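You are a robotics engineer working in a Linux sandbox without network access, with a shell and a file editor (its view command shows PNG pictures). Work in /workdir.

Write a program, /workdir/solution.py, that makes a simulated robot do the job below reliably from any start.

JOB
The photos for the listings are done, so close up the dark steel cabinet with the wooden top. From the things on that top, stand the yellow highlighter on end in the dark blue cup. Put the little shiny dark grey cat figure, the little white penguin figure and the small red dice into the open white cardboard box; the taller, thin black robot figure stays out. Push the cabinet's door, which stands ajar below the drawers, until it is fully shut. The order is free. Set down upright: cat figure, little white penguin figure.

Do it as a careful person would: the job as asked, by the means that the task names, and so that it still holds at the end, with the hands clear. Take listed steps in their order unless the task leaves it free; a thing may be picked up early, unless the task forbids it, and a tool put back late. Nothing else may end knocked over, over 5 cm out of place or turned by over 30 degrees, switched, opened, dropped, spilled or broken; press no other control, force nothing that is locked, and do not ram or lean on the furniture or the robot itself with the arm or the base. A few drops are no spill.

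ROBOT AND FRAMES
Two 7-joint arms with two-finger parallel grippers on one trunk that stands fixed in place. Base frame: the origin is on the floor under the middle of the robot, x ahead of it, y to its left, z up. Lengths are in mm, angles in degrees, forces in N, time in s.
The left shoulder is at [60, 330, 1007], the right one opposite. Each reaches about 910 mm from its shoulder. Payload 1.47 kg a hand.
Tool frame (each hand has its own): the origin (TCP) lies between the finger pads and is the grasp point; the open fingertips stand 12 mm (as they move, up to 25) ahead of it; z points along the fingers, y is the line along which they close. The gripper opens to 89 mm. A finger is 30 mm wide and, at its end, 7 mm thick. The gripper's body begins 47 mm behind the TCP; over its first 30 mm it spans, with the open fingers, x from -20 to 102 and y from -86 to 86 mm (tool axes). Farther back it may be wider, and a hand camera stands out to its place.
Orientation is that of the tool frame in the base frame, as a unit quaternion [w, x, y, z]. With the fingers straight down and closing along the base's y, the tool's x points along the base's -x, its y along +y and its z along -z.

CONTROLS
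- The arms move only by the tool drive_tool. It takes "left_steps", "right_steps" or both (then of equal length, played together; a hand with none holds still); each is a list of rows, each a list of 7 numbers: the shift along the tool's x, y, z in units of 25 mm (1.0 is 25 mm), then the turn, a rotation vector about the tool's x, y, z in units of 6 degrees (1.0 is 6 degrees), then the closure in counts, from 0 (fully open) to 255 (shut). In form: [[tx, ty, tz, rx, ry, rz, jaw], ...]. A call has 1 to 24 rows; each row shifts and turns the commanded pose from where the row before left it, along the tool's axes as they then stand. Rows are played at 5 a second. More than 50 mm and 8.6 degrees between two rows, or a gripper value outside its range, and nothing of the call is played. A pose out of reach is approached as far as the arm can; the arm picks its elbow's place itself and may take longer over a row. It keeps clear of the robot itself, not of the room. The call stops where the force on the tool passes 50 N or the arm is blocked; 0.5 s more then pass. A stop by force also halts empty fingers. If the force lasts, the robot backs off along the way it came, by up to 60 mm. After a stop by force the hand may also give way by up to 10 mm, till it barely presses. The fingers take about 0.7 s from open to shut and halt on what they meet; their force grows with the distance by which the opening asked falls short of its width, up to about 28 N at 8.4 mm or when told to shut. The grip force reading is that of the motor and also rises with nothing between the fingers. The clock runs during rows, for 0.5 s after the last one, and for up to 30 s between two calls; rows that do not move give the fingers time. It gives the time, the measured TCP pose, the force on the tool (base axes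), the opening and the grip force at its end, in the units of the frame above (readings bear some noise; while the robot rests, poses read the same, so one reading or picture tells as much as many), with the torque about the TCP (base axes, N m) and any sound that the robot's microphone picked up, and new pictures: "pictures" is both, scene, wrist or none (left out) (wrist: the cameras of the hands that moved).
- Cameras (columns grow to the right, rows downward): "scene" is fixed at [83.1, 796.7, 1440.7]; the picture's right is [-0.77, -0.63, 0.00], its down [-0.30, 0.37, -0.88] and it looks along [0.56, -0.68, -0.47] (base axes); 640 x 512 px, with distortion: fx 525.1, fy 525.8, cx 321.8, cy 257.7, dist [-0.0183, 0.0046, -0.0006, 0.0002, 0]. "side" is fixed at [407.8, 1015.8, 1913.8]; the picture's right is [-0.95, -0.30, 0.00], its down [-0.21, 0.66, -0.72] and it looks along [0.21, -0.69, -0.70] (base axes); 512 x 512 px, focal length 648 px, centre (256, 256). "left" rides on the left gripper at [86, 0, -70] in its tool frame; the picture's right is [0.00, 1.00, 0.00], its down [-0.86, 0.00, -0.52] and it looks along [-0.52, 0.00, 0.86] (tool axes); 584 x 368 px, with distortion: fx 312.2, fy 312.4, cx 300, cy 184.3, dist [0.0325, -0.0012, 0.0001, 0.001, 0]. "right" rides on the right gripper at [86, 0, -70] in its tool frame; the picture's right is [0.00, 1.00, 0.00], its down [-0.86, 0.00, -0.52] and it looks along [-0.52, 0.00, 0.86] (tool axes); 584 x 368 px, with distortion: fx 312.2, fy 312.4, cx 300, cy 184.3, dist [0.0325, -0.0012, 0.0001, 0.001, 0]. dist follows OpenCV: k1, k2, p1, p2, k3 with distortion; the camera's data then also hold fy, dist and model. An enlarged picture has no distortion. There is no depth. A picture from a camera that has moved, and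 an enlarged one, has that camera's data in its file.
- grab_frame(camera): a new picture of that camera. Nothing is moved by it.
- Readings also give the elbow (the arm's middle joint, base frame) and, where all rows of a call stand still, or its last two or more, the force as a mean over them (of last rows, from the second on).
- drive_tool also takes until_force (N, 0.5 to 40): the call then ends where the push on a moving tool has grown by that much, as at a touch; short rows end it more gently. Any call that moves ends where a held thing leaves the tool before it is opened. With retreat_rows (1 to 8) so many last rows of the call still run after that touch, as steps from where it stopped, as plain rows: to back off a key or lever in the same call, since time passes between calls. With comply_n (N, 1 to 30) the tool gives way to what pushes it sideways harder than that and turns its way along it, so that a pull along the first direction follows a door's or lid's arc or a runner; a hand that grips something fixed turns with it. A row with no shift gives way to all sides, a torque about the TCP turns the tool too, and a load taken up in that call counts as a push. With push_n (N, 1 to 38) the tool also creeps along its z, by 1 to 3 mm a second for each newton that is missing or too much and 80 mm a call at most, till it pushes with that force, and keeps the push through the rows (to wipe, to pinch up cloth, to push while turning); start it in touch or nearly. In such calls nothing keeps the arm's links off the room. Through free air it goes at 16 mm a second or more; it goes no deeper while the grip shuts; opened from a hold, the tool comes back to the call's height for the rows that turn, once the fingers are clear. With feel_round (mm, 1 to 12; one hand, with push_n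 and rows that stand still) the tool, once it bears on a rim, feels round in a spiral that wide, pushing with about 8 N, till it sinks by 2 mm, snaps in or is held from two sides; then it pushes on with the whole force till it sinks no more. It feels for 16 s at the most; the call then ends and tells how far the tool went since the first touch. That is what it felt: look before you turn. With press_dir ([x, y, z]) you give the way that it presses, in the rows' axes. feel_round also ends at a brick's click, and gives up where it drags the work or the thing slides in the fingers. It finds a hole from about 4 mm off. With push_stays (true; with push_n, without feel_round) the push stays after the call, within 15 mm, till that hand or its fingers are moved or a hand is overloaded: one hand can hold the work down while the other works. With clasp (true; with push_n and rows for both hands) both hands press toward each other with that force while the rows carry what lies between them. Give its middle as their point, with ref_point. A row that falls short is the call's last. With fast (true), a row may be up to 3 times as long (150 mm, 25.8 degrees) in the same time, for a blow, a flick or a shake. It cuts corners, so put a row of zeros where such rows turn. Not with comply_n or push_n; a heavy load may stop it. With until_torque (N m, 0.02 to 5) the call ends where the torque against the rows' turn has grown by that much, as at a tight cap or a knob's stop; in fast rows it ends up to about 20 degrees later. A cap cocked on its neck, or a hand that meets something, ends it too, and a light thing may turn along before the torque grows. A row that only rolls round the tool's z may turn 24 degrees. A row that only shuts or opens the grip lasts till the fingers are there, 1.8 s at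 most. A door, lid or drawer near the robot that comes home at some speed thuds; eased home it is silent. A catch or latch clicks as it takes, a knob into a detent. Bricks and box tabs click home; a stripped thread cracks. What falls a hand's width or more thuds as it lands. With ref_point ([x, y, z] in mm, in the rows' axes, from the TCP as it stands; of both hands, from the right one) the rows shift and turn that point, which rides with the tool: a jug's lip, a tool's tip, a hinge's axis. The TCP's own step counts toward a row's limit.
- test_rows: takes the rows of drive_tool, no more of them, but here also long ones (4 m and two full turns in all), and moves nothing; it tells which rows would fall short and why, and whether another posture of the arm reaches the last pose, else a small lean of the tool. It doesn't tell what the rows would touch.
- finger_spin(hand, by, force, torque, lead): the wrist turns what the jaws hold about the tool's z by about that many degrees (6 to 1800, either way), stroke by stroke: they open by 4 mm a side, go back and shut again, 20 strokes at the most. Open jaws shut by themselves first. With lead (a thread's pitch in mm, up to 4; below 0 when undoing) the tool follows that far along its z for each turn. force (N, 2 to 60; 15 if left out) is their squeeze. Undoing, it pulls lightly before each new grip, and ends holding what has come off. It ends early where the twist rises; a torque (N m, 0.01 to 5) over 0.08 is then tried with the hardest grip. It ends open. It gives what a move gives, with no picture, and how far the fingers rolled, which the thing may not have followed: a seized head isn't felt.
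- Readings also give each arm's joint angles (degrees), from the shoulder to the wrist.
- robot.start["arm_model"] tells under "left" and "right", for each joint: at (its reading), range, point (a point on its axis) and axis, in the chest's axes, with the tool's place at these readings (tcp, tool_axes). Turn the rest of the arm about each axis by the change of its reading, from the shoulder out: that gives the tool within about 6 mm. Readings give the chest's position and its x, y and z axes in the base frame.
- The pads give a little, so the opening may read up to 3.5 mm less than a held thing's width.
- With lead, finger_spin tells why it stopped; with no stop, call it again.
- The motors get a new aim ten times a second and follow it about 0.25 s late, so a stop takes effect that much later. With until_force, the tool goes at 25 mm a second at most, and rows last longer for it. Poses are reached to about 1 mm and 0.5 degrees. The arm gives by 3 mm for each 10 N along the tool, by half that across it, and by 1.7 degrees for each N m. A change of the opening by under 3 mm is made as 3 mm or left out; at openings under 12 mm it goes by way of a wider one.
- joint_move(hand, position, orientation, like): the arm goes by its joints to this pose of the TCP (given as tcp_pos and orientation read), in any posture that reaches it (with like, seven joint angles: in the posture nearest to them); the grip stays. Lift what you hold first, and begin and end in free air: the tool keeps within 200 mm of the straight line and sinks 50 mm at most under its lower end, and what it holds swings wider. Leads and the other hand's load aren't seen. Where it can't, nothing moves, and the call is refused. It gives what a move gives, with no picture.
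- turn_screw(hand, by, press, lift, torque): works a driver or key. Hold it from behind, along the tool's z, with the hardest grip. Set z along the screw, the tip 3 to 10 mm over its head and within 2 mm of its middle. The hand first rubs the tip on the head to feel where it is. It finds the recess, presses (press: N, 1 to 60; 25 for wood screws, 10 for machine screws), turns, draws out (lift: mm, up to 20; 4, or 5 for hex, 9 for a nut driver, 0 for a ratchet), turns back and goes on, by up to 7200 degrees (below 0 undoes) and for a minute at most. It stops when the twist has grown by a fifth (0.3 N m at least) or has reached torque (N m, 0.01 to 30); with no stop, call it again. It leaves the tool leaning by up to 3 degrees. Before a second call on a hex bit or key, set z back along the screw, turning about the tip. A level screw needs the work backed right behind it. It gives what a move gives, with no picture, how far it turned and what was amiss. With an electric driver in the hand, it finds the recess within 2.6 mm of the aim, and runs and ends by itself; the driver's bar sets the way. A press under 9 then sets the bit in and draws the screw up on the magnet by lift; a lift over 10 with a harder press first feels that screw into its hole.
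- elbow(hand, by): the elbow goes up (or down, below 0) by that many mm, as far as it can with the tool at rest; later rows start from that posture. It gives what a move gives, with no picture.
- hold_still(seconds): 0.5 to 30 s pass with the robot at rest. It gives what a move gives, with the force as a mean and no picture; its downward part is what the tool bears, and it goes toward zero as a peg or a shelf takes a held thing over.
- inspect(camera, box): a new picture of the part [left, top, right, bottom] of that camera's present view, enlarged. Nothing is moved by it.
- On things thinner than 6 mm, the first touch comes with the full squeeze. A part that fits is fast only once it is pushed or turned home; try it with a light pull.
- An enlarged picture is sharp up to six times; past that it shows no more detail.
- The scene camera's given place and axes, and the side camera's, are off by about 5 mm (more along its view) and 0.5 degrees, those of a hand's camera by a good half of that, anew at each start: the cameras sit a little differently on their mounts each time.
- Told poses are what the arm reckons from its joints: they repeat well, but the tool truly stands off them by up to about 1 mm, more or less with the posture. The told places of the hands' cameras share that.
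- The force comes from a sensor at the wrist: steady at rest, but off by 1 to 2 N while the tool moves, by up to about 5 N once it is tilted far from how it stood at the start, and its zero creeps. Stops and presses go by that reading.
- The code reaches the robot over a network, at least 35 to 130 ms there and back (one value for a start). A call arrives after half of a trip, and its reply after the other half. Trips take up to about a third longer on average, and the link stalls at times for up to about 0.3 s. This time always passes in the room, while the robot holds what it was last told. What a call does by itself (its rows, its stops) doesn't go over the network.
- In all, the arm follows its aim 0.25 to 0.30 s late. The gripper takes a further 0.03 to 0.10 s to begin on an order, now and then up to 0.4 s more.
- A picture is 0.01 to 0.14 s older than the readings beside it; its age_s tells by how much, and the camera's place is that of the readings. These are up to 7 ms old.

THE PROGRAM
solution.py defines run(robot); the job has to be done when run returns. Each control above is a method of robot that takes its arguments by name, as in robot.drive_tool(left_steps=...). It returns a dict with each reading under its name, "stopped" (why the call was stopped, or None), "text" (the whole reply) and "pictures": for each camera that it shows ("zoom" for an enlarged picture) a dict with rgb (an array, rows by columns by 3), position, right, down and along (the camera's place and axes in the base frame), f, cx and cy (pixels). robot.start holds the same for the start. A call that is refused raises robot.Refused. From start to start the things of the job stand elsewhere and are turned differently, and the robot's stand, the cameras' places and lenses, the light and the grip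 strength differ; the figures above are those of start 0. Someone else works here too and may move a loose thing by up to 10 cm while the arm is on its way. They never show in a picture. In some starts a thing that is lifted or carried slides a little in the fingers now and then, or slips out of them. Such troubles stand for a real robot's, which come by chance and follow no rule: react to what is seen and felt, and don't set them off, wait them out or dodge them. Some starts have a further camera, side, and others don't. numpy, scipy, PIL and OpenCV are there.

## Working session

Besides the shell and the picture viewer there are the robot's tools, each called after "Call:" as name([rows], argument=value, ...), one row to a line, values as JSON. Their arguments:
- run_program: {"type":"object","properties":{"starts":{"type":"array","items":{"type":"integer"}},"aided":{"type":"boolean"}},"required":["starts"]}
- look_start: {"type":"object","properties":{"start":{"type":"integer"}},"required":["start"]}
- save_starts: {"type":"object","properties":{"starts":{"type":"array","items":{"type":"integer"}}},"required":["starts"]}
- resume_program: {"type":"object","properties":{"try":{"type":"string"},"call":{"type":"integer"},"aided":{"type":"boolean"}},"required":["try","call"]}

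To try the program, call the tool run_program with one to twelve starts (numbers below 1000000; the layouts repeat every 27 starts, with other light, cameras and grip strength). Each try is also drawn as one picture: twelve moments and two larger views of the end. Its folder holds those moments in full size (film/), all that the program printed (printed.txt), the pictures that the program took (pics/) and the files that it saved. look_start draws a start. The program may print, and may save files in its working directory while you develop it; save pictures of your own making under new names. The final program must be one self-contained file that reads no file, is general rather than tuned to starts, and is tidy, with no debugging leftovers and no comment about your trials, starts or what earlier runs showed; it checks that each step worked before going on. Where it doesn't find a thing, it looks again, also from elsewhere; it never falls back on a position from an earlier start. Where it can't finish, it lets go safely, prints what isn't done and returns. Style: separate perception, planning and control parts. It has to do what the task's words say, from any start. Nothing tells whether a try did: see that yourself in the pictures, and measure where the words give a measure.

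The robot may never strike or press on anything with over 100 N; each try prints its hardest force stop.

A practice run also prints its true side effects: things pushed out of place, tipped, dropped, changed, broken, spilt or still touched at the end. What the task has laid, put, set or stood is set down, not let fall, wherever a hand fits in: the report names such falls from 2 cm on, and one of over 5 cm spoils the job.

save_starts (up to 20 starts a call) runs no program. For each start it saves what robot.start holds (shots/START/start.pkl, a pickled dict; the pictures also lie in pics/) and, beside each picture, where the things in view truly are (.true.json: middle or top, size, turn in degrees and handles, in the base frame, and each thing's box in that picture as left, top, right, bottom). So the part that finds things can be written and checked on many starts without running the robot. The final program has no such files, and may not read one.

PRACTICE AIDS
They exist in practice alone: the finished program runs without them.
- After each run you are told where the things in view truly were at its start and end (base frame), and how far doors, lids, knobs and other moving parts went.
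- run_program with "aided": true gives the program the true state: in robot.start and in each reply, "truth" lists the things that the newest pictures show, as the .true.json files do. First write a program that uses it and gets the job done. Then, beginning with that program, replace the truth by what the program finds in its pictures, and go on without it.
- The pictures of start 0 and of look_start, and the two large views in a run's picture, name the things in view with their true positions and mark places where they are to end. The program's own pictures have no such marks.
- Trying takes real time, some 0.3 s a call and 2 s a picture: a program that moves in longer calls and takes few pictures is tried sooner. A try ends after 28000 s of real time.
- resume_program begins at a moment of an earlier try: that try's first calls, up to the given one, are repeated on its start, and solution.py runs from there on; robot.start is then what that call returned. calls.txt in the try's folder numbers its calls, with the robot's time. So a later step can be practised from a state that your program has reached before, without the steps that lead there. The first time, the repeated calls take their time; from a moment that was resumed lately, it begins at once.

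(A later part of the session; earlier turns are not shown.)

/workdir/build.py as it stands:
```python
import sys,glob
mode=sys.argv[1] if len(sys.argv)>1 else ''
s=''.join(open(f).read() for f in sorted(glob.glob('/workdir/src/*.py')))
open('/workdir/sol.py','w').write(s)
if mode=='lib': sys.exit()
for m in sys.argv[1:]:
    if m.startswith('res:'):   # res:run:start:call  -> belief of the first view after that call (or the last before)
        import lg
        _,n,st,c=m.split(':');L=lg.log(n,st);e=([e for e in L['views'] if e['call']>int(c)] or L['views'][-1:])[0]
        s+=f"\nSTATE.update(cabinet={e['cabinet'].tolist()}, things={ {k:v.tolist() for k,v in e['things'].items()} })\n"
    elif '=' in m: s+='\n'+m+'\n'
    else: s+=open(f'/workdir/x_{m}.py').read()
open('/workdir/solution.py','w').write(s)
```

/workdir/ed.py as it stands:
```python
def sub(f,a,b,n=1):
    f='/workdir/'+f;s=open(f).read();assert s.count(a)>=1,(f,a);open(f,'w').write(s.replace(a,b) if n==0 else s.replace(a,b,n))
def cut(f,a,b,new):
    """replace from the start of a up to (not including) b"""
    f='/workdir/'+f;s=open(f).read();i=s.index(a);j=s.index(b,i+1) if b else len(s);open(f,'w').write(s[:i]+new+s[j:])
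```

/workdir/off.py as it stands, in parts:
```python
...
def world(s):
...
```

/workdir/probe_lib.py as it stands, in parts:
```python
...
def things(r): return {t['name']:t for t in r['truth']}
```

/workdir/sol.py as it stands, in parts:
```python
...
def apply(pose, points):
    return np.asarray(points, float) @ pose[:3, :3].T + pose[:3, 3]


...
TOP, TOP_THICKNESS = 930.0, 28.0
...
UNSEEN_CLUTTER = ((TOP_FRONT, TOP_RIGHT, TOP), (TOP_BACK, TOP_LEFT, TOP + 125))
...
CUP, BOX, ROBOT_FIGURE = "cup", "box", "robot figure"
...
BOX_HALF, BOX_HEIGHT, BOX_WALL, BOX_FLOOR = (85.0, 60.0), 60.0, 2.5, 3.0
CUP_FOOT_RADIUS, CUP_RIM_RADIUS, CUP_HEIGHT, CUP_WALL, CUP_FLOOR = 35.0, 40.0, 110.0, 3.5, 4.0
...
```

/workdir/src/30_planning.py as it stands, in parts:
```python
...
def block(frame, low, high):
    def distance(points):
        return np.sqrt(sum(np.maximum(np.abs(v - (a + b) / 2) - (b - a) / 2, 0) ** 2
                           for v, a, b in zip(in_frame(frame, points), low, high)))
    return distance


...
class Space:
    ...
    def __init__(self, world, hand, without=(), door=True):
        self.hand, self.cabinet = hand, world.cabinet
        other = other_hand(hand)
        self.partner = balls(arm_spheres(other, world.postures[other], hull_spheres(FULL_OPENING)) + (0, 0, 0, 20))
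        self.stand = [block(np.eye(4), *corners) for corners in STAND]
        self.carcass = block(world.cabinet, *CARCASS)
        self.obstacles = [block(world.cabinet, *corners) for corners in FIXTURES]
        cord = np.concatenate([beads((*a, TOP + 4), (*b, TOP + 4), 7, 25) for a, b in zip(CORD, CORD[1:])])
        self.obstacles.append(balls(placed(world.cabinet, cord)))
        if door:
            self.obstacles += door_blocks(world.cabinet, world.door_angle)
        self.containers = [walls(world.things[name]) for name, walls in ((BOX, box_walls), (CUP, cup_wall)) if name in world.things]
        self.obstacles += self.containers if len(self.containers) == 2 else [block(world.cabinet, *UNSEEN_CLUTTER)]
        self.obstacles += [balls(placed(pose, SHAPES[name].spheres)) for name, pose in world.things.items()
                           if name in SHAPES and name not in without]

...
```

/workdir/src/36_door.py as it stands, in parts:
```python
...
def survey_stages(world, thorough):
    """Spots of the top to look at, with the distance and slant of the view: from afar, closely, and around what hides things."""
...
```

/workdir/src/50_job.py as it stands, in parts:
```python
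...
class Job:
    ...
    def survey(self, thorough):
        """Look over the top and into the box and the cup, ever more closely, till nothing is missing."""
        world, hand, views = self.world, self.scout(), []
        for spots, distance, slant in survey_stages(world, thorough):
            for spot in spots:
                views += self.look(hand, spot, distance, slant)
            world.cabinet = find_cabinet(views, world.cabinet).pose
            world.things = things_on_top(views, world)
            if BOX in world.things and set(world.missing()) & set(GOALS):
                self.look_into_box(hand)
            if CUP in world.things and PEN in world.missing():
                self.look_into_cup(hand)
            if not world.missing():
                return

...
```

```bash
cd /workdir && cat src/34_grasps*
```

```text
# ---- Grips and set-downs.

# Ways to hold a thing: the tool's pose in its frame, the height of the pinched point on its axis and a cost;
# with the opening that lets it go.
Grips = namedtuple("Grips", "tool height cost release")
# Ways to stand at a thing: its pose, the tool's poses from there up into free air, the index of the grip,
# the jaws' opening, a cost, and the arm's postures below and above.
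Stances = namedtuple("Stances", "thing way grip opening cost low high")
Move = namedtuple("Move", "name hand grip takes rest cost")
WAY_STEPS = np.array([0, 0.12, 0.3, 0.6, 1])
RELAY_COST = 3.0


def select(rows, index):
    return type(rows)(*(field[index] for field in rows))


def ranked(*parts):
    """The feasible stances of all parts, the cheapest first."""
    every = Stances(*map(np.concatenate, zip(*parts)))
    return select(every, np.argsort(every.cost)[:np.isfinite(every.cost).sum()])


def lone_spaces(world, name):
    """The room for each arm as it goes for the named thing, with the other arm parked."""
    return [Space(world.with_idle_arm_parked(hand), hand, without=(name,)) for hand in HANDS]


def low_grip(tilt, height):
    """Leaning tool poses that have the origin in the middle of the pads, `height` above their lowest corner."""
    c, s = np.cos(np.radians(tilt)), np.abs(np.sin(np.radians(tilt)))
    ahead = (np.minimum(height * c / np.maximum(s, 1e-6), (2 * PAD_HALF_WIDTH - height * s) / c) - height * s / c) / 2
    x = (PAD_HALF_WIDTH - height * s - ahead * c) * np.where(tilt < 0, -1, 1)
    return leaning(tilt) @ shift(x, 0, height * c - ahead * s - fingertip(16))


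def grips_for(name):
    shape, grips, tilts = SHAPES[name], [], (0, 15, 25, 34, 41, 48, 55)
    for tilt, rise in product(tilts, (0, 4.5) if name == DICE else ()):
        grips.append((shift(z=9.5 + rise) @ low_grip(tilt, 8.0), 9.5, rise / 5 + 0.4 * (tilt / 45) ** 2))
    for tilt, (rank, height) in product(tilts, enumerate(shape.standing_holds)):
        tool = shift(z=height) @ leaning(tilt) @ shift(8 * min(1, tilt / 25), 0, 8 - fingertip(16))
        grips.append((tool, height, 0.33 * rank + 0.4 * (tilt / 45) ** 2))
    for height, tilt, side in product(shape.lying_holds, (-38, -20, 0, 20, 35, 48, 60), (-90, 90)):
        tool = shift(z=height) @ turn("y", -side) @ low_grip(tilt, shape.lying_height - 1.0)
        cost = 2.0 * (height < PEN_CAP) if name == PEN else 1.0 + 1.5 * (tilt < -30) + 4.0 * (height > shape.length / 2)
        grips.append((tool, height, cost))
    return Grips(*map(np.array, zip(*grips)), shape.release_opening)


def single_grip(tool, release):
    return Grips(tool[None], None, np.zeros(1), release)


def look_alikes(name, pose):
    """Poses of a resting thing that are all the same to the jaws."""
    if name in FIGURES and is_upright(pose):
        return pose @ turn("z", np.arange(0, 360, 10))
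    return pose @ turn("z", np.arange(0, 360, 90 if name == DICE else 180))


def ways_up(hand, name, things, tools, lift):
    """Tool poses that rise by `lift`; near the end of the arm's reach they swing back about the thing's foot."""
    ends = np.einsum("nij,ej->nei", things[:, :3], [(0, 0, 0, 1), (0, 0, SHAPES[name].length, 1)])
    foot = np.where(np.abs(things[:, 2:3, 2]) > 0.5, ends[np.arange(len(ends)), ends[..., 2].argmin(1)], ends.mean(1))
    outward = heading(foot - SHOULDER[hand])
    frame = shift(*foot.T) @ turn("z", outward)
    local = turn("z", -outward) @ moved(tools, -foot)
    swing = np.clip(0.25 * (wrist_distance(hand, moved(tools, lift)) - 600), 0, 25)
    return np.stack([moved(frame @ turn("y", -swing * f ** 2) @ local, f * lift) for f in WAY_STEPS], 1)


def stances(space, name, things, grip, cost, grips, opening, floor, lift, group=0, tries=24):
    """The best few stances for each grip and group, out of the thing's candidate poses with the given grips."""
    tools, cost = things @ grips.tool[grip], cost.astype(float)
    reach, group = wrist_distance(space.hand, tools), grip + len(grips.cost) * np.broadcast_to(group, grip.shape)
    cost += 1.5 * shortfall(-reach, -590, -MOST_WRIST_DISTANCE) + shortfall(reach, 280, 170)
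    keep = np.flatnonzero(np.isfinite(cost) & (tools[:, 2, 2] < -0.2))

    def narrowed(extra):
        cost[keep] += extra
        return keep[np.isfinite(cost[keep])]

    for spheres, wanted, least in ((pad_spheres(16)[::7], 0.1, 0.0), (housing_spheres(opening), 10, 4)):
        heights = tools[keep, 2, :3] @ spheres[:, :3].T + tools[keep, 2, 3:] - spheres[:, 3]
        keep = narrowed(shortfall(heights.min(1) - floor, wanted, least))
    keep = narrowed(2.5 * shortfall(gripper_gap(tools[keep], opening, space.obstacles), 12, 3))
    swept = closing_spheres(opening)
    keep = keep[least_gap(space.obstacles, carried(tools[keep], swept), swept[:, 3]) > 2]
    keep = best_of_groups(keep, cost, group, 3 * tries)
    way = ways_up(space.hand, name, things[keep], tools[keep], lift(things[keep], tools[keep]))
    gaps = gripper_gap(way.reshape(-1, 4, 4), opening, space.obstacles).reshape(-1, len(WAY_STEPS))
    total = cost[keep] - 2.5 * shortfall(gaps[:, 0], 12, 3) + 2.5 * shortfall(gaps.min(1), 12, 3)
    spheres, held = SHAPES[name].spheres, way @ np.linalg.inv(grips.tool[grip[keep]])[:, None]
    room = least_gap(space.obstacles, carried(held.reshape(-1, 4, 4), spheres), spheres[:, 3]).reshape(gaps.shape)
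    total += shortfall(room.min(1) - np.minimum(room[:, 0], 8), 0, -4)
    best = best_of_groups(np.flatnonzero(np.isfinite(total)), total, group[keep], tries)
    extra, low, high = space.postures(way[best, 0], way[best, -2], way[best, -1])
    chosen = keep[best]
    return ranked(Stances(things[chosen], way[best], grip[chosen], np.full(len(best), opening), total[best] + extra, low, high))


def best_of_groups(index, cost, group, count):
    index = index[np.lexsort((cost[index], group[index]))]
    rank = np.arange(len(index)) - np.searchsorted(group[index], group[index])
    return index[rank < count]


def straight_up(_, tools):
    """Offsets that lift the tools, drawing leaning ones back a little."""
    return 74 * (UP - 0.3 * tools[:, :3, 2] * (1, 1, 0))


def out_of_cup(things, _):
    """Offsets that draw the highlighter out with its lower end well inside the rim."""
    axis = things[:, :3, 2] * np.sign(things[:, 2:3, 2])
    return 124 * (UP + 0.4 * axis * (1, 1, 0))


def takes(world, space, name, grips):
    """Stances that pick the thing up.

    Jaws that close askew on the dice or the highlighter turn it about the pinched point. On a thing that
    lies, they may also close a little rolled about its axis.
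    """
    pose, alike = world.things[name], look_alikes(name, world.things[name])
    boxed, spheres, found = name in world.contents(BOX), SHAPES[name].spheres, []
    opening, floor = SHAPES[name].take_opening - 6 * boxed, world.floor_under(name)
    choices = [((0,), opening)] if name in FIGURES else [((-24, -12, 0, 12, 24), opening), ((-56, -45, -34, 34, 45, 56), opening + 20)]
    for angles, width in choices:
        rolls = (0, -11, 11) if width == opening and not is_upright(pose) else (0,)
        which, grip, askew, roll = grid(np.arange(len(alike)), np.arange(len(grips.cost)), angles, rolls)
        pinched = pose[:3, 3] + grips.height[grip, None] * pose[:3, 2]
        things = shift(*pinched.T) @ shift(z=np.abs(roll) / 5) @ turn("z", askew) @ moved(alike[which] @ turn("z", roll), -pinched)
        room = least_gap(space.obstacles, carried(things, spheres), spheres[:, 3])
        cost = np.abs(roll) / 5 + np.where(askew == 0, 0, (np.abs(askew) / 22) ** 1.5 + shortfall(room, 10, 2))
        found.append(stances(space, name, things, grip, cost, grips, width, floor, straight_up))
    return ranked(*found)


def fall_cost(height):
    """Cost of letting a thing go above its floor, where the hand does not fit any lower."""
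    return height / 7 + 4.0 * (height > 18)


def box_puts(world, space, name, grips):
    """Stances that set the thing down in the box, a few for each part of its floor. A far box is searched more finely."""
    box, spheres = world.things[BOX], SHAPES[name].spheres
    distance = norm(box[:3, 3] - SHOULDER[space.hand])
    step, yaws = (5, np.arange(-56, 57, 8)) if distance > 780 else (10, np.arange(-90, 91, 15))
    spots = np.c_[tuple(grid(np.arange(-60, 61, step), np.arange(-40, 41, step), [0]))]
    spot, yaw, drop = grid(np.arange(len(spots)), yaws, (0, 6, 12, 17, 26) if name == DICE else (0,))
    x, y, _ = apply(box, spots[spot]).T
    things = shift(x, y, TOP + BOX_FLOOR + drop) @ turn("z", yaw + heading(box[:3, 3] - SHOULDER[space.hand]))
    cost = fall_cost(drop) + 2 * shortfall(least_gap(space.obstacles, carried(things, spheres), spheres[:, 3]), 16, 6)
    part = np.unique(np.floor(spots / (3 * step)), axis=0, return_inverse=True)[1].ravel()
    which, grip = grid(np.flatnonzero(np.isfinite(cost)), np.arange(len(grips.cost)))
    leaning_away = turn("z", np.where(grips.tool[:, 0, 2] < -0.1, 180, 0))
    return stances(space, name, things[which] @ leaning_away[grip], grip, cost[which], grips, grips.release,
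                   TOP + BOX_FLOOR, straight_up, part[spot[which]], tries=1)


def cup_puts(world, space, grips):
    """Stances that stand the highlighter in the cup, on either end."""
    shape, wall = SHAPES[PEN], [cup_wall(np.eye(4))]
    flip, lean, foot, drop = grid((0, 1), np.arange(-24, 25, 4), np.arange(-20, 21, 4), (0, 4, 8, 12, 16, 24))
    ends = np.array([np.eye(4), shift(z=shape.length) @ turn("y", 180)])
    rim_of_cap = 8 * np.abs(np.sin(np.radians(lean))) * (1 - flip)
    inside = shift(foot, 0, CUP_FLOOR + drop + rim_of_cap) @ turn("y", lean) @ ends[flip]
    cost = fall_cost(drop) + (lean / 30) ** 2 + (foot / 25) ** 2
    cost += shortfall(least_gap(wall, carried(inside, shape.spheres), shape.spheres[:, 3]), 10, 3)
    which, grip = grid(np.flatnonzero(np.isfinite(cost)), np.arange(len(grips.cost)))
    tools = inside[which] @ grips.tool[grip]
    fit = cost[which] + 2.5 * shortfall(gripper_gap(tools, grips.release, wall), 12, 3)
    best = best_of_groups(np.flatnonzero(np.isfinite(fit)), fit, 100 * grip + lean[which], 1)
    pick, yaw = grid(best, np.arange(0, 360, 12))
    things = shift(*world.things[CUP][:3, 3]) @ turn("z", yaw) @ inside[which[pick]]
    return stances(space, PEN, things, grip[pick], cost[which[pick]], grips, grips.release, TOP + CUP_FLOOR, out_of_cup)


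def goal_puts(world, space, name, grips):
    return cup_puts(world, space, grips) if name == PEN else box_puts(world, space, name, grips)


def free_spots(world, name, count=7):
    """Roomy spots on the top, apart from each other, where a thing can be put down in between."""
    x, y = grid(np.arange(90, 280, 20), np.arange(-200, 320, 20))
    spots = apply(world.cabinet, np.c_[x, y, np.full(len(x), TOP + 20)])
    room = least_gap(Space(world, HANDS[0], without=(name,)).obstacles, spots.T[..., None], np.zeros(1))
    left, right = (norm(spots - SHOULDER[hand]) for hand in HANDS)
    score = np.minimum(room, 110) - 0.15 * np.abs(left - 600) - 0.1 * np.maximum(right - 700, 0) * (right.min() < 700)
    score -= 0.8 * np.maximum(150 - x, 0)
    score[(room < SHAPES[name].length / 2 + 25) | world.is_within(BOX, spots)] = -np.inf
    chosen = []
    while len(chosen) < count and np.isfinite(score.max()):
        chosen.append(spots[score.argmax()])
        score[norm(spots - chosen[-1]) < 65] = -np.inf
    return chosen


def lying_rests(world, name):
    return [lying_pose(name, x, y, direction) for x, y, _ in free_spots(world, name) for direction in range(0, 360, 20)]


def upright_rests(world, name):
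    turns = {PEN: (), DICE: (0, 30, 60)}.get(name, (0,))
    return [shift(x, y, TOP) @ turn("z", yaw) for x, y, _ in free_spots(world, name) for yaw in turns]


def top_puts(space, name, rests, grips):
    """Stances at the resting poses, and the index of each one's pose."""
    alike = [look_alikes(name, pose) for pose in rests]
    things, owner = np.concatenate(alike), np.repeat(np.arange(len(rests)), [len(poses) for poses in alike])
    which, grip = grid(np.arange(len(things)), np.arange(len(grips.cost)))
    opening = max(SHAPES[name].take_opening, grips.release)
    found = stances(space, name, things[which], grip, np.zeros(len(grip)), grips, opening, TOP, straight_up, owner[which], tries=2)
    index = {pose.tobytes(): i for pose, i in zip(things, owner)}
    return found, np.array([index[pose.tobytes()] for pose in found.thing], int)


def cheapest(found, grips, rows=0, row_count=1):
    """Least cost of the stances for each row and grip."""
    cost = np.full((row_count, len(grips.cost)), np.inf)
    np.minimum.at(cost, (rows, found.grip), found.cost)
    return cost


def plan_move(world, name):
    """The next pick and place on the cheapest way to the thing's goal, by way of rests on the top if need be."""
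    grips = grips_for(name)
    grip_costs = np.tile(grips.cost, len(HANDS))
    spaces = lone_spaces(world, name)
    take = [takes(world, space, name, grips) for space in spaces]
    first = np.concatenate([cheapest(found, grips)[0] for found in take]) + grip_costs
    direct = np.concatenate([cheapest(goal_puts(world, space, name, grips), grips)[0] for space in spaces])
    onward, relayed = direct, None
    rests = upright_rests(world, name) + ([] if is_upright(world.things[name]) else lying_rests(world, name))
    if rests and (first + direct).min() > first.min() + RELAY_COST + direct.min():
        puts = [top_puts(space, name, rests, grips) for space in spaces]
        at_rest = np.concatenate([cheapest(found, grips, rows, len(rests)) for found, rows in puts], 1)
        for _ in range(4):
            relayed = at_rest + RELAY_COST + (at_rest + grip_costs + onward).min(1, keepdims=True)
            onward = np.minimum(direct, relayed.min(0))
    best = (first + onward).argmin()
    if not np.isfinite(first[best] + onward[best]):
        return None
    side, grip = divmod(best, len(grips.cost))
    rest = rests[relayed[:, best].argmin()] if onward[best] < direct[best] else None
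    return Move(name, HANDS[side], grips.tool[grip], select(take[side], take[side].grip == grip), rest, first[best] + onward[best])


def plan_fetch(world, name):
    """A move that pinches a lying figure from whichever side has room, and lays it on a free spot, or None.

    It turns the figure's head toward the robot as far as it can, since it is easiest to stand up that way.
    """
    if name not in FIGURES or is_upright(world.things[name]):
        return None
    pose, shape, rests, moves = world.things[name], SHAPES[name], lying_rests(world, name), []
    yaw, tilt, along = grid(np.arange(0, 360, 10), (0, 12, 24, 36, 48, 58), (-6, 0, 6))
    tools = shift(*middle(name, pose)) @ turn("z", yaw) @ shift(along) @ low_grip(tilt, shape.lying_height - 1.5)
    grips, index = Grips(np.linalg.inv(pose) @ tools, None, np.abs(along) / 4 + tilt / 60, None), np.arange(len(tools))
    for space in lone_spaces(world, name) if rests else ():
        found = []
        for opening in range(30, 71, 8):
            cost = grips.cost + shortfall(gripper_gap(tools, opening, [balls(placed(pose, shape.spheres))]), 6, 1.5)
            found.append(stances(space, name, np.tile(pose, (len(tools), 1, 1)), index, cost, grips, opening,
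                                 world.floor_under(name), straight_up))
        found = ranked(*found)
        for take in best_of_groups(np.arange(len(found.cost)), found.cost, yaw[found.grip] // 20, 1):
            grip = grips.tool[found.grip[take]]
            puts, rows = top_puts(space, name, rests, single_grip(grip, found.opening[take]))
            outward = heading(puts.thing[:, :3, 3] - SHOULDER[space.hand])
            costs = found.cost[take] + puts.cost + 5 * np.cos(np.radians(heading(puts.thing[:, :3, 2]) - outward))
            moves += [Move(name, space.hand, grip, select(found, [take]), rests[row], cost) for row, cost in zip(rows, costs)]
    return min(moves, key=lambda move: move.cost, default=None)


def safe_lift(world, move, take, way):
    """The way up after the grip. A thing near the top's front edge is brought inward first, where there is room."""
    space, spheres = Space(world, move.hand, without=(move.name,)), SHAPES[move.name].spheres
    from_edge = apply(np.linalg.inv(world.cabinet), middle(move.name, take.thing))[0]
    for inward in np.arange(110 - from_edge, 10, -20):
        stops = np.r_[moved(way[:1], 6 * UP), moved(way[1:], inward * world.cabinet[:3, 0])]
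        poses = np.concatenate([blend(a, b, np.linspace(0, 1, 8)) for a, b in zip(stops, stops[1:])])
        q, reached = solve_postures(move.hand, poses, np.tile(take.low, (len(poses), 1)))
        room = least_gap(space.obstacles, carried(poses @ np.linalg.inv(move.grip), spheres), spheres[:, 3])
        if reached.all() and min(room.min(), gripper_gap(poses, 25, space.obstacles).min(), space.arm_gap(q).min()) > 10:
            return stops
    return way


def hindrance(name, poses, later):
    """What it costs each of the later stances if the thing stands at each of the poses."""
    spheres, way = SHAPES[name].spheres, later.way.reshape(-1, 4, 4)
    costs = []
    for pose in poses:
        gaps = gripper_gap(way, later.opening[0], [balls(placed(pose, spheres))]).reshape(len(later.cost), -1)
        apart = norm((later.thing[:, :3, 3] - pose[:3, 3])[:, :2])
        costs.append(2.5 * shortfall(gaps.min(1), 12, 3) + 2 * shortfall(apart, 42, 29))
    return np.minimum(costs, 30)


def later_puts(world, name, count=60):
    """The best stances for a thing that goes into the box later on."""
    grips, found = grips_for(name), []
    for space in lone_spaces(world, name):
        some = box_puts(world, space, name, grips)
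        found.append(some._replace(cost=some.cost + grips.cost[some.grip]))
    found = ranked(*found)
    spot = np.unique(np.round(found.thing[:, :2, 3] / 15), axis=0, return_inverse=True)[1].ravel()
    return select(found, np.sort(best_of_groups(np.arange(len(spot)), found.cost, spot, 2))[:count])


def plan_puts(world, move, release, rests):
    """Stances that set the held thing down, the best first: at one of the rests, or without any at its goal.

    In the box they leave room for the things that are still to come.
    """
    space, name = Space(world, move.hand), move.name
    grips = single_grip(move.grip, release)
    if rests:
        found, _ = top_puts(space, name, rests, grips)
        return ranked(found._replace(cost=found.cost + RELAY_COST * (found.thing[:, 2, 2] < 0.9)))
    found = goal_puts(world, space, name, grips)
    if name == PEN or not len(found.cost):
        return found
    later = [(other, later_puts(world, other)) for other in (DICE, *FIGURES) if other != name and not world.is_stowed(other)]
    later = [(other, puts) for other, puts in later if len(puts.cost)]
    future = [puts.cost + hindrance(name, found.thing, puts) for _, puts in later]
    if len(later) == 2:
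        (second, second_puts), (_, third_puts) = later
        future = [future[0] + (future[1][:, None] + hindrance(second, second_puts.thing, third_puts)).min(2)]
    return ranked(found._replace(cost=found.cost + sum(cost.min(1) for cost in future)))
```

```bash
cd /workdir && cat src/36_door* src/40_control*; cat x_dev.py x_slip.py ed.py
```

```text
# ---- Pushing things and the door, and places to look from.

# A way to push a thing along its floor: the hand, its posture above the start, and the tool's poses
# above the start, at the start and at the end.
Nudge = namedtuple("Nudge", "hand posture way")


def nudges(world, name):
    """Straight pushes with the back of a shut finger, the most promising first: cost, push and the thing's pose after it."""
    pose, spheres = world.things[name], SHAPES[name].spheres
    centre, body = middle(name, pose), placed(pose, spheres)
    yaw, side, tilt, aside, stand_off, length = grid(heading(pose[:3, 2]) + np.arange(0, 360, 15), (-90, 90),
                                                     (-40, -20, 0, 20, 40, 55), (-9, 0, 9), (18, 28), (25, 45, 70, 100))
    frame = shift(*centre[:2], world.floor_under(name) + 8.5) @ turn("z", yaw)
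    along, across, _ = carried(np.linalg.inv(frame), body)
    in_line = np.abs(across - aside[:, None]) < PAD_HALF_WIDTH + body[:, 3]
    behind = np.where(in_line, body[:, 3] - along, 0).max(1) + stand_off
    start = frame @ shift(-behind, aside) @ turn("z", side) @ low_grip(tilt, 6.0)
    ahead, rise = frame[:, :3, 0], straight_up(None, start)
    end = moved(start, (length + stand_off - 10)[:, None] * ahead)
    way = np.stack([moved(start, rise), start, end, moved(end, rise)], 1)
    slid = [moved(np.tile(pose, (len(yaw), 1, 1)), (fraction * length)[:, None] * ahead) for fraction in np.linspace(0, 1, 6)]
    from_edge = [in_frame(world.cabinet, carried(poses, spheres))[0].min(1) for poses in (slid[0], slid[-1])]
    housing = housing_spheres(0)
    cost = length / 100 + np.abs(aside) / 20 + shortfall(from_edge[1] - np.minimum(from_edge[0], 90), 0, -30)
    cost += shortfall((carried(start, housing)[2] - housing[:, 3]).min(1) - world.floor_under(name), 8, 3)
    cost += shortfall(gripper_gap(start, 0, [balls(body)]), 4, 1)
    found = []
    for space in lone_spaces(world, name):
        room = np.array([least_gap(space.obstacles, carried(poses, spheres), spheres[:, 3]) for poses in slid])
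        freest = np.min([obstacle(carried(slid[-1], spheres)) for obstacle in space.obstacles], 0).max(1)
        reach = np.max([wrist_distance(space.hand, way[:, stop]) for stop in range(4)], 0)
        total = cost + shortfall(room.min(0) - np.minimum(room[0], 5), 0, -2.5) + 4 * shortfall(freest, 80, 20)
        total += shortfall(-reach, -590, -MOST_WRIST_DISTANCE)
        keep, least = np.flatnonzero(np.isfinite(total)), np.full(len(total), 14.0)
        for stop, fraction in product(range(3), (0, 0.15, 0.3, 0.5, 0.7, 0.85)):
            poses = moved(way[keep, stop], fraction * (way[keep, stop + 1] - way[keep, stop])[:, :3, 3])
            least[keep] = np.minimum(least[keep], gripper_gap(poses, 0, space.obstacles))
            keep = keep[least[keep] > 2]
        total += 2 * shortfall(least, 10, 2)
        keep = best_of_groups(keep, total, np.round(yaw) * 1000 + length, 3)
        extra, postures, _ = space.postures(*way[keep].transpose(1, 0, 2, 3))
        for i in best_of_groups(np.flatnonzero(np.isfinite(extra)), total[keep] + extra, np.round(yaw[keep]) * 1000 + length[keep], 1):
            found.append((total[keep[i]] + extra[i], Nudge(space.hand, postures[i], way[keep[i], :3]), slid[-1][keep[i]]))
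    return sorted(found, key=lambda option: option[0])


def plan_nudge(world, name):
    """A push that brings a hemmed-in thing out to where it can be taken, or None."""
    for _, nudge, pose in nudges(world, name)[:6]:
        if plan_move(world.with_things({**world.things, name: pose}), name):
            return nudge
    return None


# A way to push the door: the hand, its posture high above the door, the tool's poses from there down to
# a stand-off in front of the door, and its poses with the fingertips on the door as that swings shut.
Push = namedtuple("Push", "hand posture descent swing")
DOOR_STAND_OFF = 35.0


def door_pushes(world):
    """Ways to push the door shut with the fingertips near its top edge, the best first."""
    radius, height, tilt, steeper, yaw, roll = grid(np.arange(220, 541, 40), (572, 550), (25, 35, 45, 55, 65), (0, 15, 30, 45),
                                                    np.arange(-60, 61, 20), (0, 90, 180, 270))
    pads, housing, swing = pad_spheres(0), housing_spheres(0), []
    cost = ((500 - radius) / 300) ** 2 + (yaw / 70) ** 2 + (tilt / 60) ** 2 + steeper / 60
    cost[tilt - steeper < 10] = np.inf
    for ajar in np.linspace(1, 0, 6):
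        contact = shift(0, -radius, height) @ turn("z", yaw) @ leaning(tilt - ajar * steeper) @ turn("z", roll)
        contact[:, 0, 3] -= (carried(contact, pads)[0] + pads[:, 3]).max(1)
        swing.append(world.cabinet @ turn("z", -ajar * world.door_angle) @ contact)
        if ajar in (0, 1):
            cost += shortfall(least_gap(door_blocks(np.eye(4), 0), carried(contact, housing), housing[:, 3]), 8, 3)
    outward = -DOOR_STAND_OFF * (world.cabinet @ turn("z", -world.door_angle))[:3, 0]
    descent = [moved(swing[0], outward + rise * UP) for rise in (420, 280, 180, 90, 0)]
    stages, found = descent + swing, []
    over_door = block(world.cabinet, (-5, -1300, DOOR_TOP), CARCASS[1])
    for hand in HANDS:
        space = Space(world.with_idle_arm_parked(hand), hand, door=False)
        reach = np.array([wrist_distance(hand, stage) for stage in stages])
        total, least = cost + shortfall(-reach.max(0), -580, -635), np.full(len(cost), 35.0)
        for stage in stages[::-1]:
            keep = np.flatnonzero(np.isfinite(total) & (least > 16))
            least[keep] = np.min([least[keep], gripper_gap(stage[keep], 0, space.obstacles + space.stand, 35.0),
                                  gripper_gap(stage[keep], 0, [over_door], 35.0) + 10], 0)
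        total += shortfall(least, 35, 16)
        keep = np.argsort(total)[:min(500, np.isfinite(total).sum())]
        extra, _, postures = space.postures(*(stage[keep] for stage in stages[::-1]))
        unfolding = norm((postures - PARKED[hand]) * JOINT_SWEEP) / 2500
        for i, c, q in zip(keep, total[keep] + extra + unfolding, postures):
            if np.isfinite(c):
                found.append((c, Push(hand, q, [stage[i] for stage in descent], [stage[i] for stage in swing])))
    return [push for _, push in sorted(found, key=lambda pair: pair[0])]


def survey_stages(world, thorough):
    """Spots of the top to look at, with the distance and slant of the view: from afar, closely, and around what hides things."""
    wide = np.array([(150, 280, TOP), (150, 70, TOP), (150, -130, TOP)])
    close = np.array([(130, -180, TOP), (330, -60, TOP), (110, 60, TOP), (330, 230, TOP), (110, 300, TOP), (230, 540, TOP)])
    if not thorough:
        yield apply(world.cabinet, wide), 420, 25
    yield apply(world.cabinet, close), 320, 25
    sides = np.array([(1, 0, 0), (0, 1, 0), (-1, 0, 0), (0, -1, 0)])
    for name, size in ((CUP, CUP_RIM_RADIUS), (BOX, np.array([*BOX_HALF, 0]))):
        if name in world.things:
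            yield apply(world.things[name], sides * (size + 15)), 280, 10


def viewpoints(space, target, distance, slant, aside=0.0, raised=0.0):
    """Postures in which the hand's camera looks at the target, the best first.

    The camera is to be about `distance` away, with the target `slant` degrees from straight below it and `raised`
    degrees above the picture's middle. It faces away from the shoulder, turned by about `aside` degrees.
    The box and the cup should not stand in the line of sight.
    """
    outward = heading(target - SHOULDER[space.hand])
    yaw, lean, scale = grid(np.arange(-100, 101, 20), np.arange(-30, 66, 10), (0.85, 1, 1.2, 1.5))
    aim = CAMERA_PLACE + distance * scale[:, None] * turn("y", raised - CAMERA_TILT)[:3, 2]
    tools = shift(*target) @ turn("z", outward + yaw) @ leaning(lean + CAMERA_TILT - raised) @ shift(*-aim.T)
    cost = ((yaw - aside) / 35) ** 2 + ((lean - slant) / 15) ** 2 + (np.log(scale) / 0.2) ** 2
    sight = carried(shift(*target) @ turn("z", outward + yaw) @ leaning(lean), beads((0, 0, -40), (0, 0, -150), 0, 5))
    cost += np.interp(least_gap(space.containers, sight, np.zeros(1)), (3, 20), (12, 0))
    reach = wrist_distance(space.hand, tools)
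    cost += shortfall(-reach, -590, -635) + shortfall(reach, 280, 190)
    keep = np.flatnonzero(np.isfinite(cost))
    cost[keep] += 2 * shortfall(gripper_gap(tools[keep], FULL_OPENING, space.obstacles + [space.carcass], 50.0), 50, 25)
    keep = np.argsort(cost)[:min(40, np.isfinite(cost).sum())]
    extra, postures, _ = space.postures(tools[keep])
    return postures[np.argsort(cost[keep] + extra)[:np.isfinite(extra).sum()]]


# ======================================================================================
# CONTROL
# ======================================================================================

class Rig:
    """The robot's controls, in terms of poses and postures."""

    ROW_SHIFT, ROW_TURN, MOST_ROWS, SHUT = 25.0, 6.0, 24, 255
    LONGEST_HOP = np.radians(28)

    def __init__(self, robot):
        self.robot, self.readings, self.postures = robot, {}, {}
        self.cameras, self.sounds = list(robot.start["pictures"]), []
        self.closure = dict.fromkeys(HANDS, 0)
        self.loads = dict.fromkeys(HANDS)  # spheres, in the tool's frame, of what each hand holds
        self.note(robot.start)

    def note(self, reply):
        self.readings.update(reply)
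        self.sounds.append(str(reply.get("heard")))
        for hand in HANDS:
            self.postures[hand] = np.radians(READING_ZERO + READING_SIGN[hand] * self.readings[f"{hand}_joint angles"])

    def call(self, control, **arguments):
        try:
            reply = getattr(self.robot, control)(**arguments)
        except self.robot.Refused as refusal:
            raise Setback(f"{control} was refused: {refusal}") from refusal
        self.note(reply)
        return reply

    def picture(self, camera):
        return self.call("grab_frame", camera=camera)["pictures"][camera]

    def body(self):
        """Spheres that stand in for the arms and what they hold."""
        spheres = []
        for hand, load in self.loads.items():
            gripper = gripper_spheres(self.opening(hand))
            spheres.append(arm_spheres(hand, self.postures[hand], gripper if load is None else np.r_[gripper, load + (0, 0, 0, 4)]))
        return np.concatenate(spheres)

    def pose(self, hand):
        pose = shift(*self.readings[f"{hand}_tcp_pos"])
        pose[:3, :3] = Rotation.from_quat(np.roll(self.readings[f"{hand}_orientation"], -1)).as_matrix()
        return pose

    def opening(self, hand):
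        return self.readings[f"{hand}_gripper_width"]

    def force(self, hand):
        return np.array(self.readings[f"{hand}_wrist_force"])

    def holds_something(self, hand):
        return self.closure[hand] == self.SHUT and self.opening(hand) > 4

    def play(self, hand, rows, **options):
        """Play rows of shifts and turns. Returns why they were stopped, or None."""
        rows = [[float(value) for value in row] + [self.closure[hand]] for row in rows]
        for first in range(0, len(rows), self.MOST_ROWS):
            stopped = self.call("drive_tool", **{f"{hand}_steps": rows[first:first + self.MOST_ROWS]}, **options)["stopped"]
            if stopped:
                return stopped
        return None

    def follow(self, hand, poses, pace=16.0, **options):
        """Drive the tool straight from pose to pose, by `pace` mm a row at most."""
        here, rows = self.pose(hand), []
        for pose in poses:
            distance, angle = pose_gap(here, pose)
            count = int(max(distance / pace, angle / 4)) + 1
            for there in blend(here, pose, np.arange(1, count + 1) / count):
                step, here = np.linalg.inv(here) @ there, there
                twist = Rotation.from_matrix(step[:3, :3]).as_rotvec(degrees=True)
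                rows.append([*step[:3, 3] / self.ROW_SHIFT, *twist / self.ROW_TURN])
        return self.play(hand, rows + [np.zeros(6)] * ("until_force" not in options), **options)

    def reach(self, hand, poses, pace=16.0, slack=5.0, **options):
        """Like follow, but the last pose has to be reached."""
        stopped = self.follow(hand, poses, pace, **options)
        distance, angle = pose_gap(self.pose(hand), poses[-1])
        if stopped or max(distance, angle) > slack:
            raise Setback(f"the {hand} hand fell short by {distance:.0f} mm: {stopped or 'out of reach'}")

    def touch(self, hand, pose, force, pace):
        """Move gently toward the pose till something resists close to it, or twice at one place. Returns whether it did."""
        stops = [pose]
        while len(stops) < 8 and self.follow(hand, [pose], pace, until_force=force):
            stops.append(self.pose(hand))
            if pose_gap(stops[-1], pose)[0] < 4 or pose_gap(*stops[-2:])[0] < 1.5:
                return True
        return False

    def withdraw(self, hand, way):
        """Rise along what is left of a way that leads up into free air."""
        ahead = way[way[:, 2, 3] > self.pose(hand)[2, 3] + 2]
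        return self.follow(hand, ahead, pace=11) if len(ahead) else None

    def run_through(self, hand, postures):
        """Take the arm through the postures by its joints, in hops short enough to keep to the straight lines."""
        for start, end in zip(postures, postures[1:]):
            for q in np.linspace(start, end, int(np.abs(end - start).max() / self.LONGEST_HOP) + 2)[1:]:
                pose = tool_at(hand, q)
                stopped = self.call("joint_move", hand=hand, position=pose[:3, 3].tolist(),
                                    orientation=np.roll(Rotation.from_matrix(pose[:3, :3]).as_quat(), 1).tolist(),
                                    like=(READING_SIGN[hand] * (np.degrees(q) - READING_ZERO)).tolist())["stopped"]
                centres = arm_centres(hand, link_frames(hand, np.array([q, self.postures[hand]])))
                if stopped or norm((centres[:, 0] - centres[:, 1]).T).max() > 45:
                    raise Setback(f"the {hand} arm left its path: {stopped or 'it took another posture'}")

    def set_opening(self, hand, opening):
        closure = int(np.interp(opening, (0, 18.7, 54.1, 88.9), (self.SHUT, 200, 100, 0)))
        if closure != self.closure[hand]:
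            self.closure[hand] = closure
            self.play(hand, [np.zeros(6)])




# ---------------- dev logging
import pickle as _pk, time as _tm, traceback as _tb
np.set_printoptions(precision=1, suppress=True, linewidth=170)
LOG, VIEWS, TAG, JOB, TRUTH = [], [], [''], [None], {}
TN = {'little cat figure': CAT, 'little penguin figure': PENGUIN, 'dice': DICE, 'highlighter': PEN, 'pen cup': CUP, 'brush cup': CUP, 'open white box': BOX, 'open box': BOX}
def say(*a):
    with open('notes.txt', 'a') as f: print(f"{JOB[0].rig.readings['clock']:.0f}", *a, file=f)
_call = Rig.call
def _logged(self, control, **a):
    r = _call(self, control, **a)
    for t in r.get('truth') or ():
        if t['name'] in TN: TRUTH[TN[t['name']]] = t
    LOG.append(dict(control=control, args=a, tag=TAG[-1], reply={k: v for k, v in {**self.readings, **r}.items() if k not in ('pictures', 'arm_model')}))
    if r.get('stopped') and 'as much as was asked' not in r['stopped']: say('STOP', len(LOG), r['stopped'][:70])
    if r.get('heard') and 'click' not in r['heard']: say('HEARD', r['heard'])
    return r
Rig.call = _logged
_view = Eyes.view
def _viewed(self, camera, picture=None):
    if len(VIEWS) > MOST_VIEWS: raise RuntimeError('too many pictures')
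    picture = picture or self.rig.picture(camera)
    v = _view(self, camera, picture); w = JOB[0].world
    VIEWS.append(dict(camera=camera, picture=picture, position=v.position, body=self.rig.body(), tag=TAG[-1], call=len(LOG), truth=dict(TRUTH),
                      cabinet=w and w.cabinet, things=w and dict(w.things), tool=self.rig.pose(camera) if camera in HANDS else None))
    return v
Eyes.view = _viewed
def _errs(w, names):
    out = ''
    for n in names:
        if n not in w.things: out += f' {n[:3]}:MISSING'; continue
        p = w.things[n]; out += f" {n[:3]}{'' if is_upright(p) else '/L'}"
        if n in TRUTH:
            t = TRUTH[n]; out += f"{np.round(middle(n, p) - t.get('centre', t.get('top')))[:2].astype(int).tolist()}".replace(' ', '')
            if n in FIGURES and (t.get('tilt', 0) > 30) == is_upright(p): out += f"!TILT{t['tilt']}"
        else: out += str(np.round(middle(n, p)[:2]).astype(int).tolist()).replace(' ', '')
    return out
def _wrap(method, describe):
    inner = getattr(Job, method)
    def outer(self, *a, **k):
        JOB[0] = self; TAG.append(method); n0 = len(LOG)
        try: r = inner(self, *a, **k)
        except Setback as e:
            say(f'#{n0}', method, 'X', str(e)[:110]); raise
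        finally: TAG.pop()
        say(f'#{n0}', method, describe(self, r, *a)); return r
    setattr(Job, method, outer)
_wrap('find_furniture', lambda j, r: f"{j.world.cabinet[:2, 3]} {heading(j.world.cabinet[:3, 0]):.1f} door {j.world.door_angle}")
_wrap('survey', lambda j, r, *a: _errs(j.world, LOOKS))
_wrap('examine', lambda j, r, n: _errs(j.world, [n]))
_wrap('look_into_box', lambda j, r, h: _errs(j.world, [BOX] + j.world.contents(BOX)) + f" missing {j.world.missing()}")
_wrap('look_into_cup', lambda j, r, h: _errs(j.world, [CUP, PEN]))
_wrap('find_container', lambda j, r, h, c: _errs(j.world, [c]))
_wrap('pick', lambda j, r, m: f"{m.name[:4]} {m.hand[0]} cost {m.cost:.1f} w{j.rig.opening(m.hand)} h{np.linalg.norm(m.grip[:3,3]):.0f} rest {m.rest is not None}")
_wrap('set_down', lambda j, r, m, rests: _errs(j.world, [m.name]) + f" tilt {TRUTH.get(m.name, {}).get('tilt')}")
_wrap('look_at_door', lambda j, r: r)
_wrap('push_free', lambda j, r, n, u: f'{n} {u.hand} by {(u.way[2] - u.way[1])[:2, 3]}')
_wrap('push_door', lambda j, r: r)
_touch = Rig.touch
def _touched(self, hand, pose, **k):
    r = _touch(self, hand, pose, **k); say(f"   touch {r} dz{(self.pose(hand) - pose)[2, 3]:.1f} w{self.opening(hand)}"); return r
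Rig.touch = _touched
STATE, MOST_VIEWS = {}, 125
def _restore(self):
    JOB[0] = self
    self.world = World(np.array(STATE['cabinet']), self.rig.postures); self.world.door_angle = 25.0
    self.world.things = {k: np.array(v) for k, v in STATE['things'].items()}
    for h in HANDS: self.rig.closure[h] = int(np.interp(self.rig.opening(h), (0, 18.7, 54.1, 88.9), (255, 200, 100, 0)))
_run = run
def run(robot):
    if STATE:
        real = robot
        class R:
            Refused = real.Refused
            start = {**real.start, 'pictures': {'scene': None, 'left': None, 'right': None}}
            def __getattr__(self, k): return getattr(real, k)
        robot = R(); Job.find_furniture = _restore
    try:
        _run(robot)
    except Exception:
        print(_tb.format_exc()[-900:])
    _pk.dump(dict(start={k: v for k, v in robot.start.items() if k != 'pictures'}, log=LOG, views=VIEWS), open('log.pkl', 'wb'))


# ---------------- dev: let go of things on purpose, to practise the recovery
MOST_VIEWS = 260
SLIP = {}
_call2 = Rig.call
def _slipping(self, control, **a):
    r = _call2(self, control, **a); job = JOB[0]
    if not SLIP:
        g = np.random.default_rng(int(abs(self.robot.start['left_tcp_pos'][0] * 1000 + self.robot.start['right_tcp_pos'][1] * 10)))
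        SLIP['todo'] = {n: int(g.integers(2)) for n in ([PEN] if g.random() < 0.5 else []) + [FIGURES[g.integers(2)]]}
    name = job and job.world and job.world.held
    if name in SLIP['todo'] and (control == 'joint_move' or TAG[-1] == 'pick'):
        SLIP['todo'][name] -= 1
        hand = next(h for h in HANDS if self.loads[h] is not None)
        if SLIP['todo'][name] < 0:
            del SLIP['todo'][name]
            if self.holds_something(hand) and job.world.on_top(self.pose(hand)[:3, 3] - 60 * job.world.cabinet[:3, 0]):
                say('LET GO of', name, self.pose(hand)[:3, 3]); o = self.opening(hand)
                self.set_opening(hand, o + 6); self.set_opening(hand, 0)
    return r
Rig.call = _slipping
def sub(f,a,b,n=1):
    f='/workdir/'+f;s=open(f).read();assert s.count(a)>=1,(f,a);open(f,'w').write(s.replace(a,b) if n==0 else s.replace(a,b,n))
def cut(f,a,b,new):
    """replace from the start of a up to (not including) b"""
    f='/workdir/'+f;s=open(f).read();i=s.index(a);j=s.index(b,i+1) if b else len(s);open(f,'w').write(s[:i]+new+s[j:])
```

```bash
cd /workdir && cat > e1.py <<'EOF'
from ed import *
sub('src/30_planning.py',"self.obstacles += self.containers if len(self.containers) == 2 else [block(world.cabinet, *UNSEEN_CLUTTER)]",
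"self.obstacles += self.containers + [block(world.cabinet, *UNSEEN_CLUTTER)] * (len(self.containers) < 2)")
cut('src/36_door.py','def survey_stages','def viewpoints','''def survey_stages(world, thorough):
    """Sets of looks (spot, distance, slant) at the top: from afar, closely, and around what can hide things."""
    wide = [(apply(world.cabinet, (*xy, TOP)), 420, 25) for xy in ((150, 280), (150, 70), (150, -130))]
    close = [(apply(world.cabinet, (*xy, TOP)), 320, 25)
             for xy in ((130, -180), (330, -60), (110, 60), (330, 230), (110, 300), (230, 540))]
    yield from [wide + close] if thorough else [wide, close]
    sides = np.array([(1, 0, 0), (0, 1, 0), (-1, 0, 0), (0, -1, 0)])
    for name, size in ((CUP, CUP_RIM_RADIUS), (BOX, np.array([*BOX_HALF, 0]))):
        if name in world.things:
            yield [(spot, 280, 10) for spot in apply(world.things[name], sides * (size + 15))]


''')
sub('src/50_job.py','''        for spots, distance, slant in survey_stages(world, thorough):
            for spot in spots:
                views += self.look(hand, spot, distance, slant)
''','''        for looks in survey_stages(world, thorough):
            for look in looks:
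                views += self.look(hand, *look)
''')
EOF
python3 e1.py && python3 build.py lib && cat off.py && (OMP_NUM_THREADS=1 timeout 560 python3 off.py 0 1 2 3 4 5 6 7 > off_a.txt 2>&1 & OMP_NUM_THREADS=1 timeout 560 python3 off.py 13 14 15 16 17 18 19 20 > off_b.txt 2>&1; wait; cat off_a.txt off_b.txt)
```

```text
import os,dev,time,sys
from sol import *
np.set_printoptions(precision=1,suppress=True,linewidth=170)
NAMES={CAT:'little cat figure',PENGUIN:'little penguin figure',DICE:'dice',PEN:'highlighter',CUP:'pen cup',BOX:'open white box'}
WIDTH={CAT:15,PENGUIN:16,DICE:19,PEN:16}
def world(s):
    p,R,a=dev.frame(s);th=dev.truth(s);d=dev.load(s)
    w=World(shift(*p)@turn('z',a),{});w.door_angle=25
    for n,k in NAMES.items():
        t=th.get(k) or th.get({'pen cup':'brush cup','open white box':'open box'}[k]) or dict(top=[260,640,0],yaw=0);c=t.get('centre',t.get('top'))
        w.things[n]=lying_pose(n,c[0],c[1],t['yaw']+180) if n==PEN else shift(c[0],c[1],TOP)@turn('z',t['yaw'])
    w.things[ROBOT_FIGURE]=w.cabinet@shift(291,330,TOP)
    for h in HANDS: w.postures[h]=np.radians(READING_ZERO+READING_SIGN[h]*np.array(d[h+'_joint angles']))
    return w
def tilt(T): return f"{np.degrees(np.arccos(-T[2,2]))*np.sign(T[2,0]+1e-9):.0f}"
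def play(w,todo,out):
    todo=list(todo);ok=True
    for it in range(10):
        if not todo: break
        n=todo[0];m=plan_move(w,n)
        if m is None: m=plan_fetch(w,n);out+=['F']*bool(m)
        if m is None:
            u=plan_nudge(w,n)
            if u:
                p=[p for _,v,p in nudges(w,n) if np.allclose(v.way,u.way)][0];out+=['N',f"{u.hand[0]} t{tilt(u.way[1])} by {(p-w.things[n])[:2,3].round()}"];w.things[n]=p;continue
        if m is None: out.append(n[:3]+' NONE');todo.pop(0);ok=False;continue
        w=w.with_idle_arm_parked(m.hand);w=w.with_things({k:v for k,v in w.things.items() if k!=n})
        low=n==PENGUIN and apply(m.grip,(0,0,15))[2]<22
        p=plan_puts(w,m,(24 if low else WIDTH[n])+9,[] if m.rest is None else [m.rest])
        if not len(p.cost): out.append(n[:3]+' NOPUT');todo.pop(0);ok=False;continue
        drop=p.thing[0][2,3]-TOP-3
        out.append(f"{n[:3]} {m.hand[0]}{'' if m.rest is None else '*'} {m.cost:.1f} t{tilt(m.takes.way[0,0])},{tilt(p.way[0,0])}"+(f' d{drop:.0f}' if n==DICE and drop>1 else ''))
        w.things[n]=p.thing[0]
        if m.rest is None: todo.pop(0)
    return w,ok and not todo
ORD={'a':[PEN,DICE,PENGUIN,CAT],'b':[PEN,PENGUIN,CAT,DICE],'c':[PEN,CAT,PENGUIN,DICE]}[os.getenv('ORD','a')]
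if __name__=='__main__':
  for s in [int(a) for a in sys.argv[1:]] or range(27):
    out=[];t=time.time();w=world(s);play(w,ORD,out)
    print(s,f"B{norm(w.things[BOX][:3,3]-SHOULDER['left']):.0f}",' | '.join(out),f'{time.time()-t:.0f}s',flush=True)
0 B860 hig l 3.6 t60,-18 | dic l 3.1 t41,41 d12 | pen l 2.4 t48,48 | cat l 1.3 t48,48 7s
1 B897 hig l 4.0 t60,-18 | dic l 4.1 t48,48 d17 | pen l 3.1 t55,55 | cat l 2.2 t41,41 5s
2 B598 hig l 3.3 t48,-30 | dic l 0.0 t0,0 | pen l 0.0 t0,0 | cat l 0.0 t0,0 6s
3 B547 hig l 2.7 t60,-14 | dic l 0.1 t25,25 | pen l 0.0 t0,0 | cat l 0.0 t15,15 6s
4 B788 hig l 5.6 t48,-34 | dic l 0.6 t25,25 | pen l 0.7 t41,41 | cat l 0.5 t48,48 13s
5 B614 hig l 4.9 t-38,28 | dic l 0.2 t0,0 | pen l 0.0 t0,0 | cat l 0.0 t0,0 7s
6 B786 hig r 9.1 t-38,44 | dic l 0.3 t34,34 | pen l 1.0 t55,55 | cat r 1.0 t41,41 15s
7 B858 hig l 2.5 t60,-14 | dic l 7.3 t41,41 d12 | pen l 3.4 t48,48 | cat l 1.0 t41,41 7s
13 B897 hig l 3.6 t60,-18 | dic l 4.6 t48,48 d17 | pen l 2.8 t48,48 | cat r* 5.9 t34,34 | cat l 2.7 t41,41 5s
14 B855 hig l 3.6 t60,-18 | dic l 4.3 t41,41 d12 | pen l 1.3 t41,41 | cat l 3.3 t55,55 7s
15 B804 hig r 5.2 t60,-26 | dic r 0.5 t34,34 | pen r 0.6 t34,34 | cat r 0.3 t41,41 19s
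16 B630 hig l 4.1 t48,-30 | dic l 0.5 t15,15 | pen l 0.0 t15,15 | cat l 0.0 t0,0 6s
17 B869 hig l 6.2 t-38,28 | dic l 4.5 t41,41 d12 | pen l 3.8 t41,41 | cat l 2.6 t41,41 6s
18 B858 hig l 2.1 t60,-14 | dic l 3.0 t48,48 d6 | pen l 1.6 t48,48 | cat l 0.9 t48,48 7s
19 B876 hig l 3.0 t60,-22 | dic l 3.2 t41,41 d12 | pen l 1.8 t41,41 | cat l 1.4 t55,55 5s
20 B610 hig l 3.7 t48,-30 | dic l 0.0 t0,0 | pen l 0.2 t25,25 | cat l 0.0 t0,0 6s
```

```bash
cd /workdir && python3 build.py dev slip && python3 -c "import solution" && ls runs | tail -8 && df -h . | tail -1
```

```text
019_start74
019_start77
020_start81
020_start82
020_start88
020_start94
020_start95
020_start98
/dev/vda        252G  5.3G   76G   7% /
```

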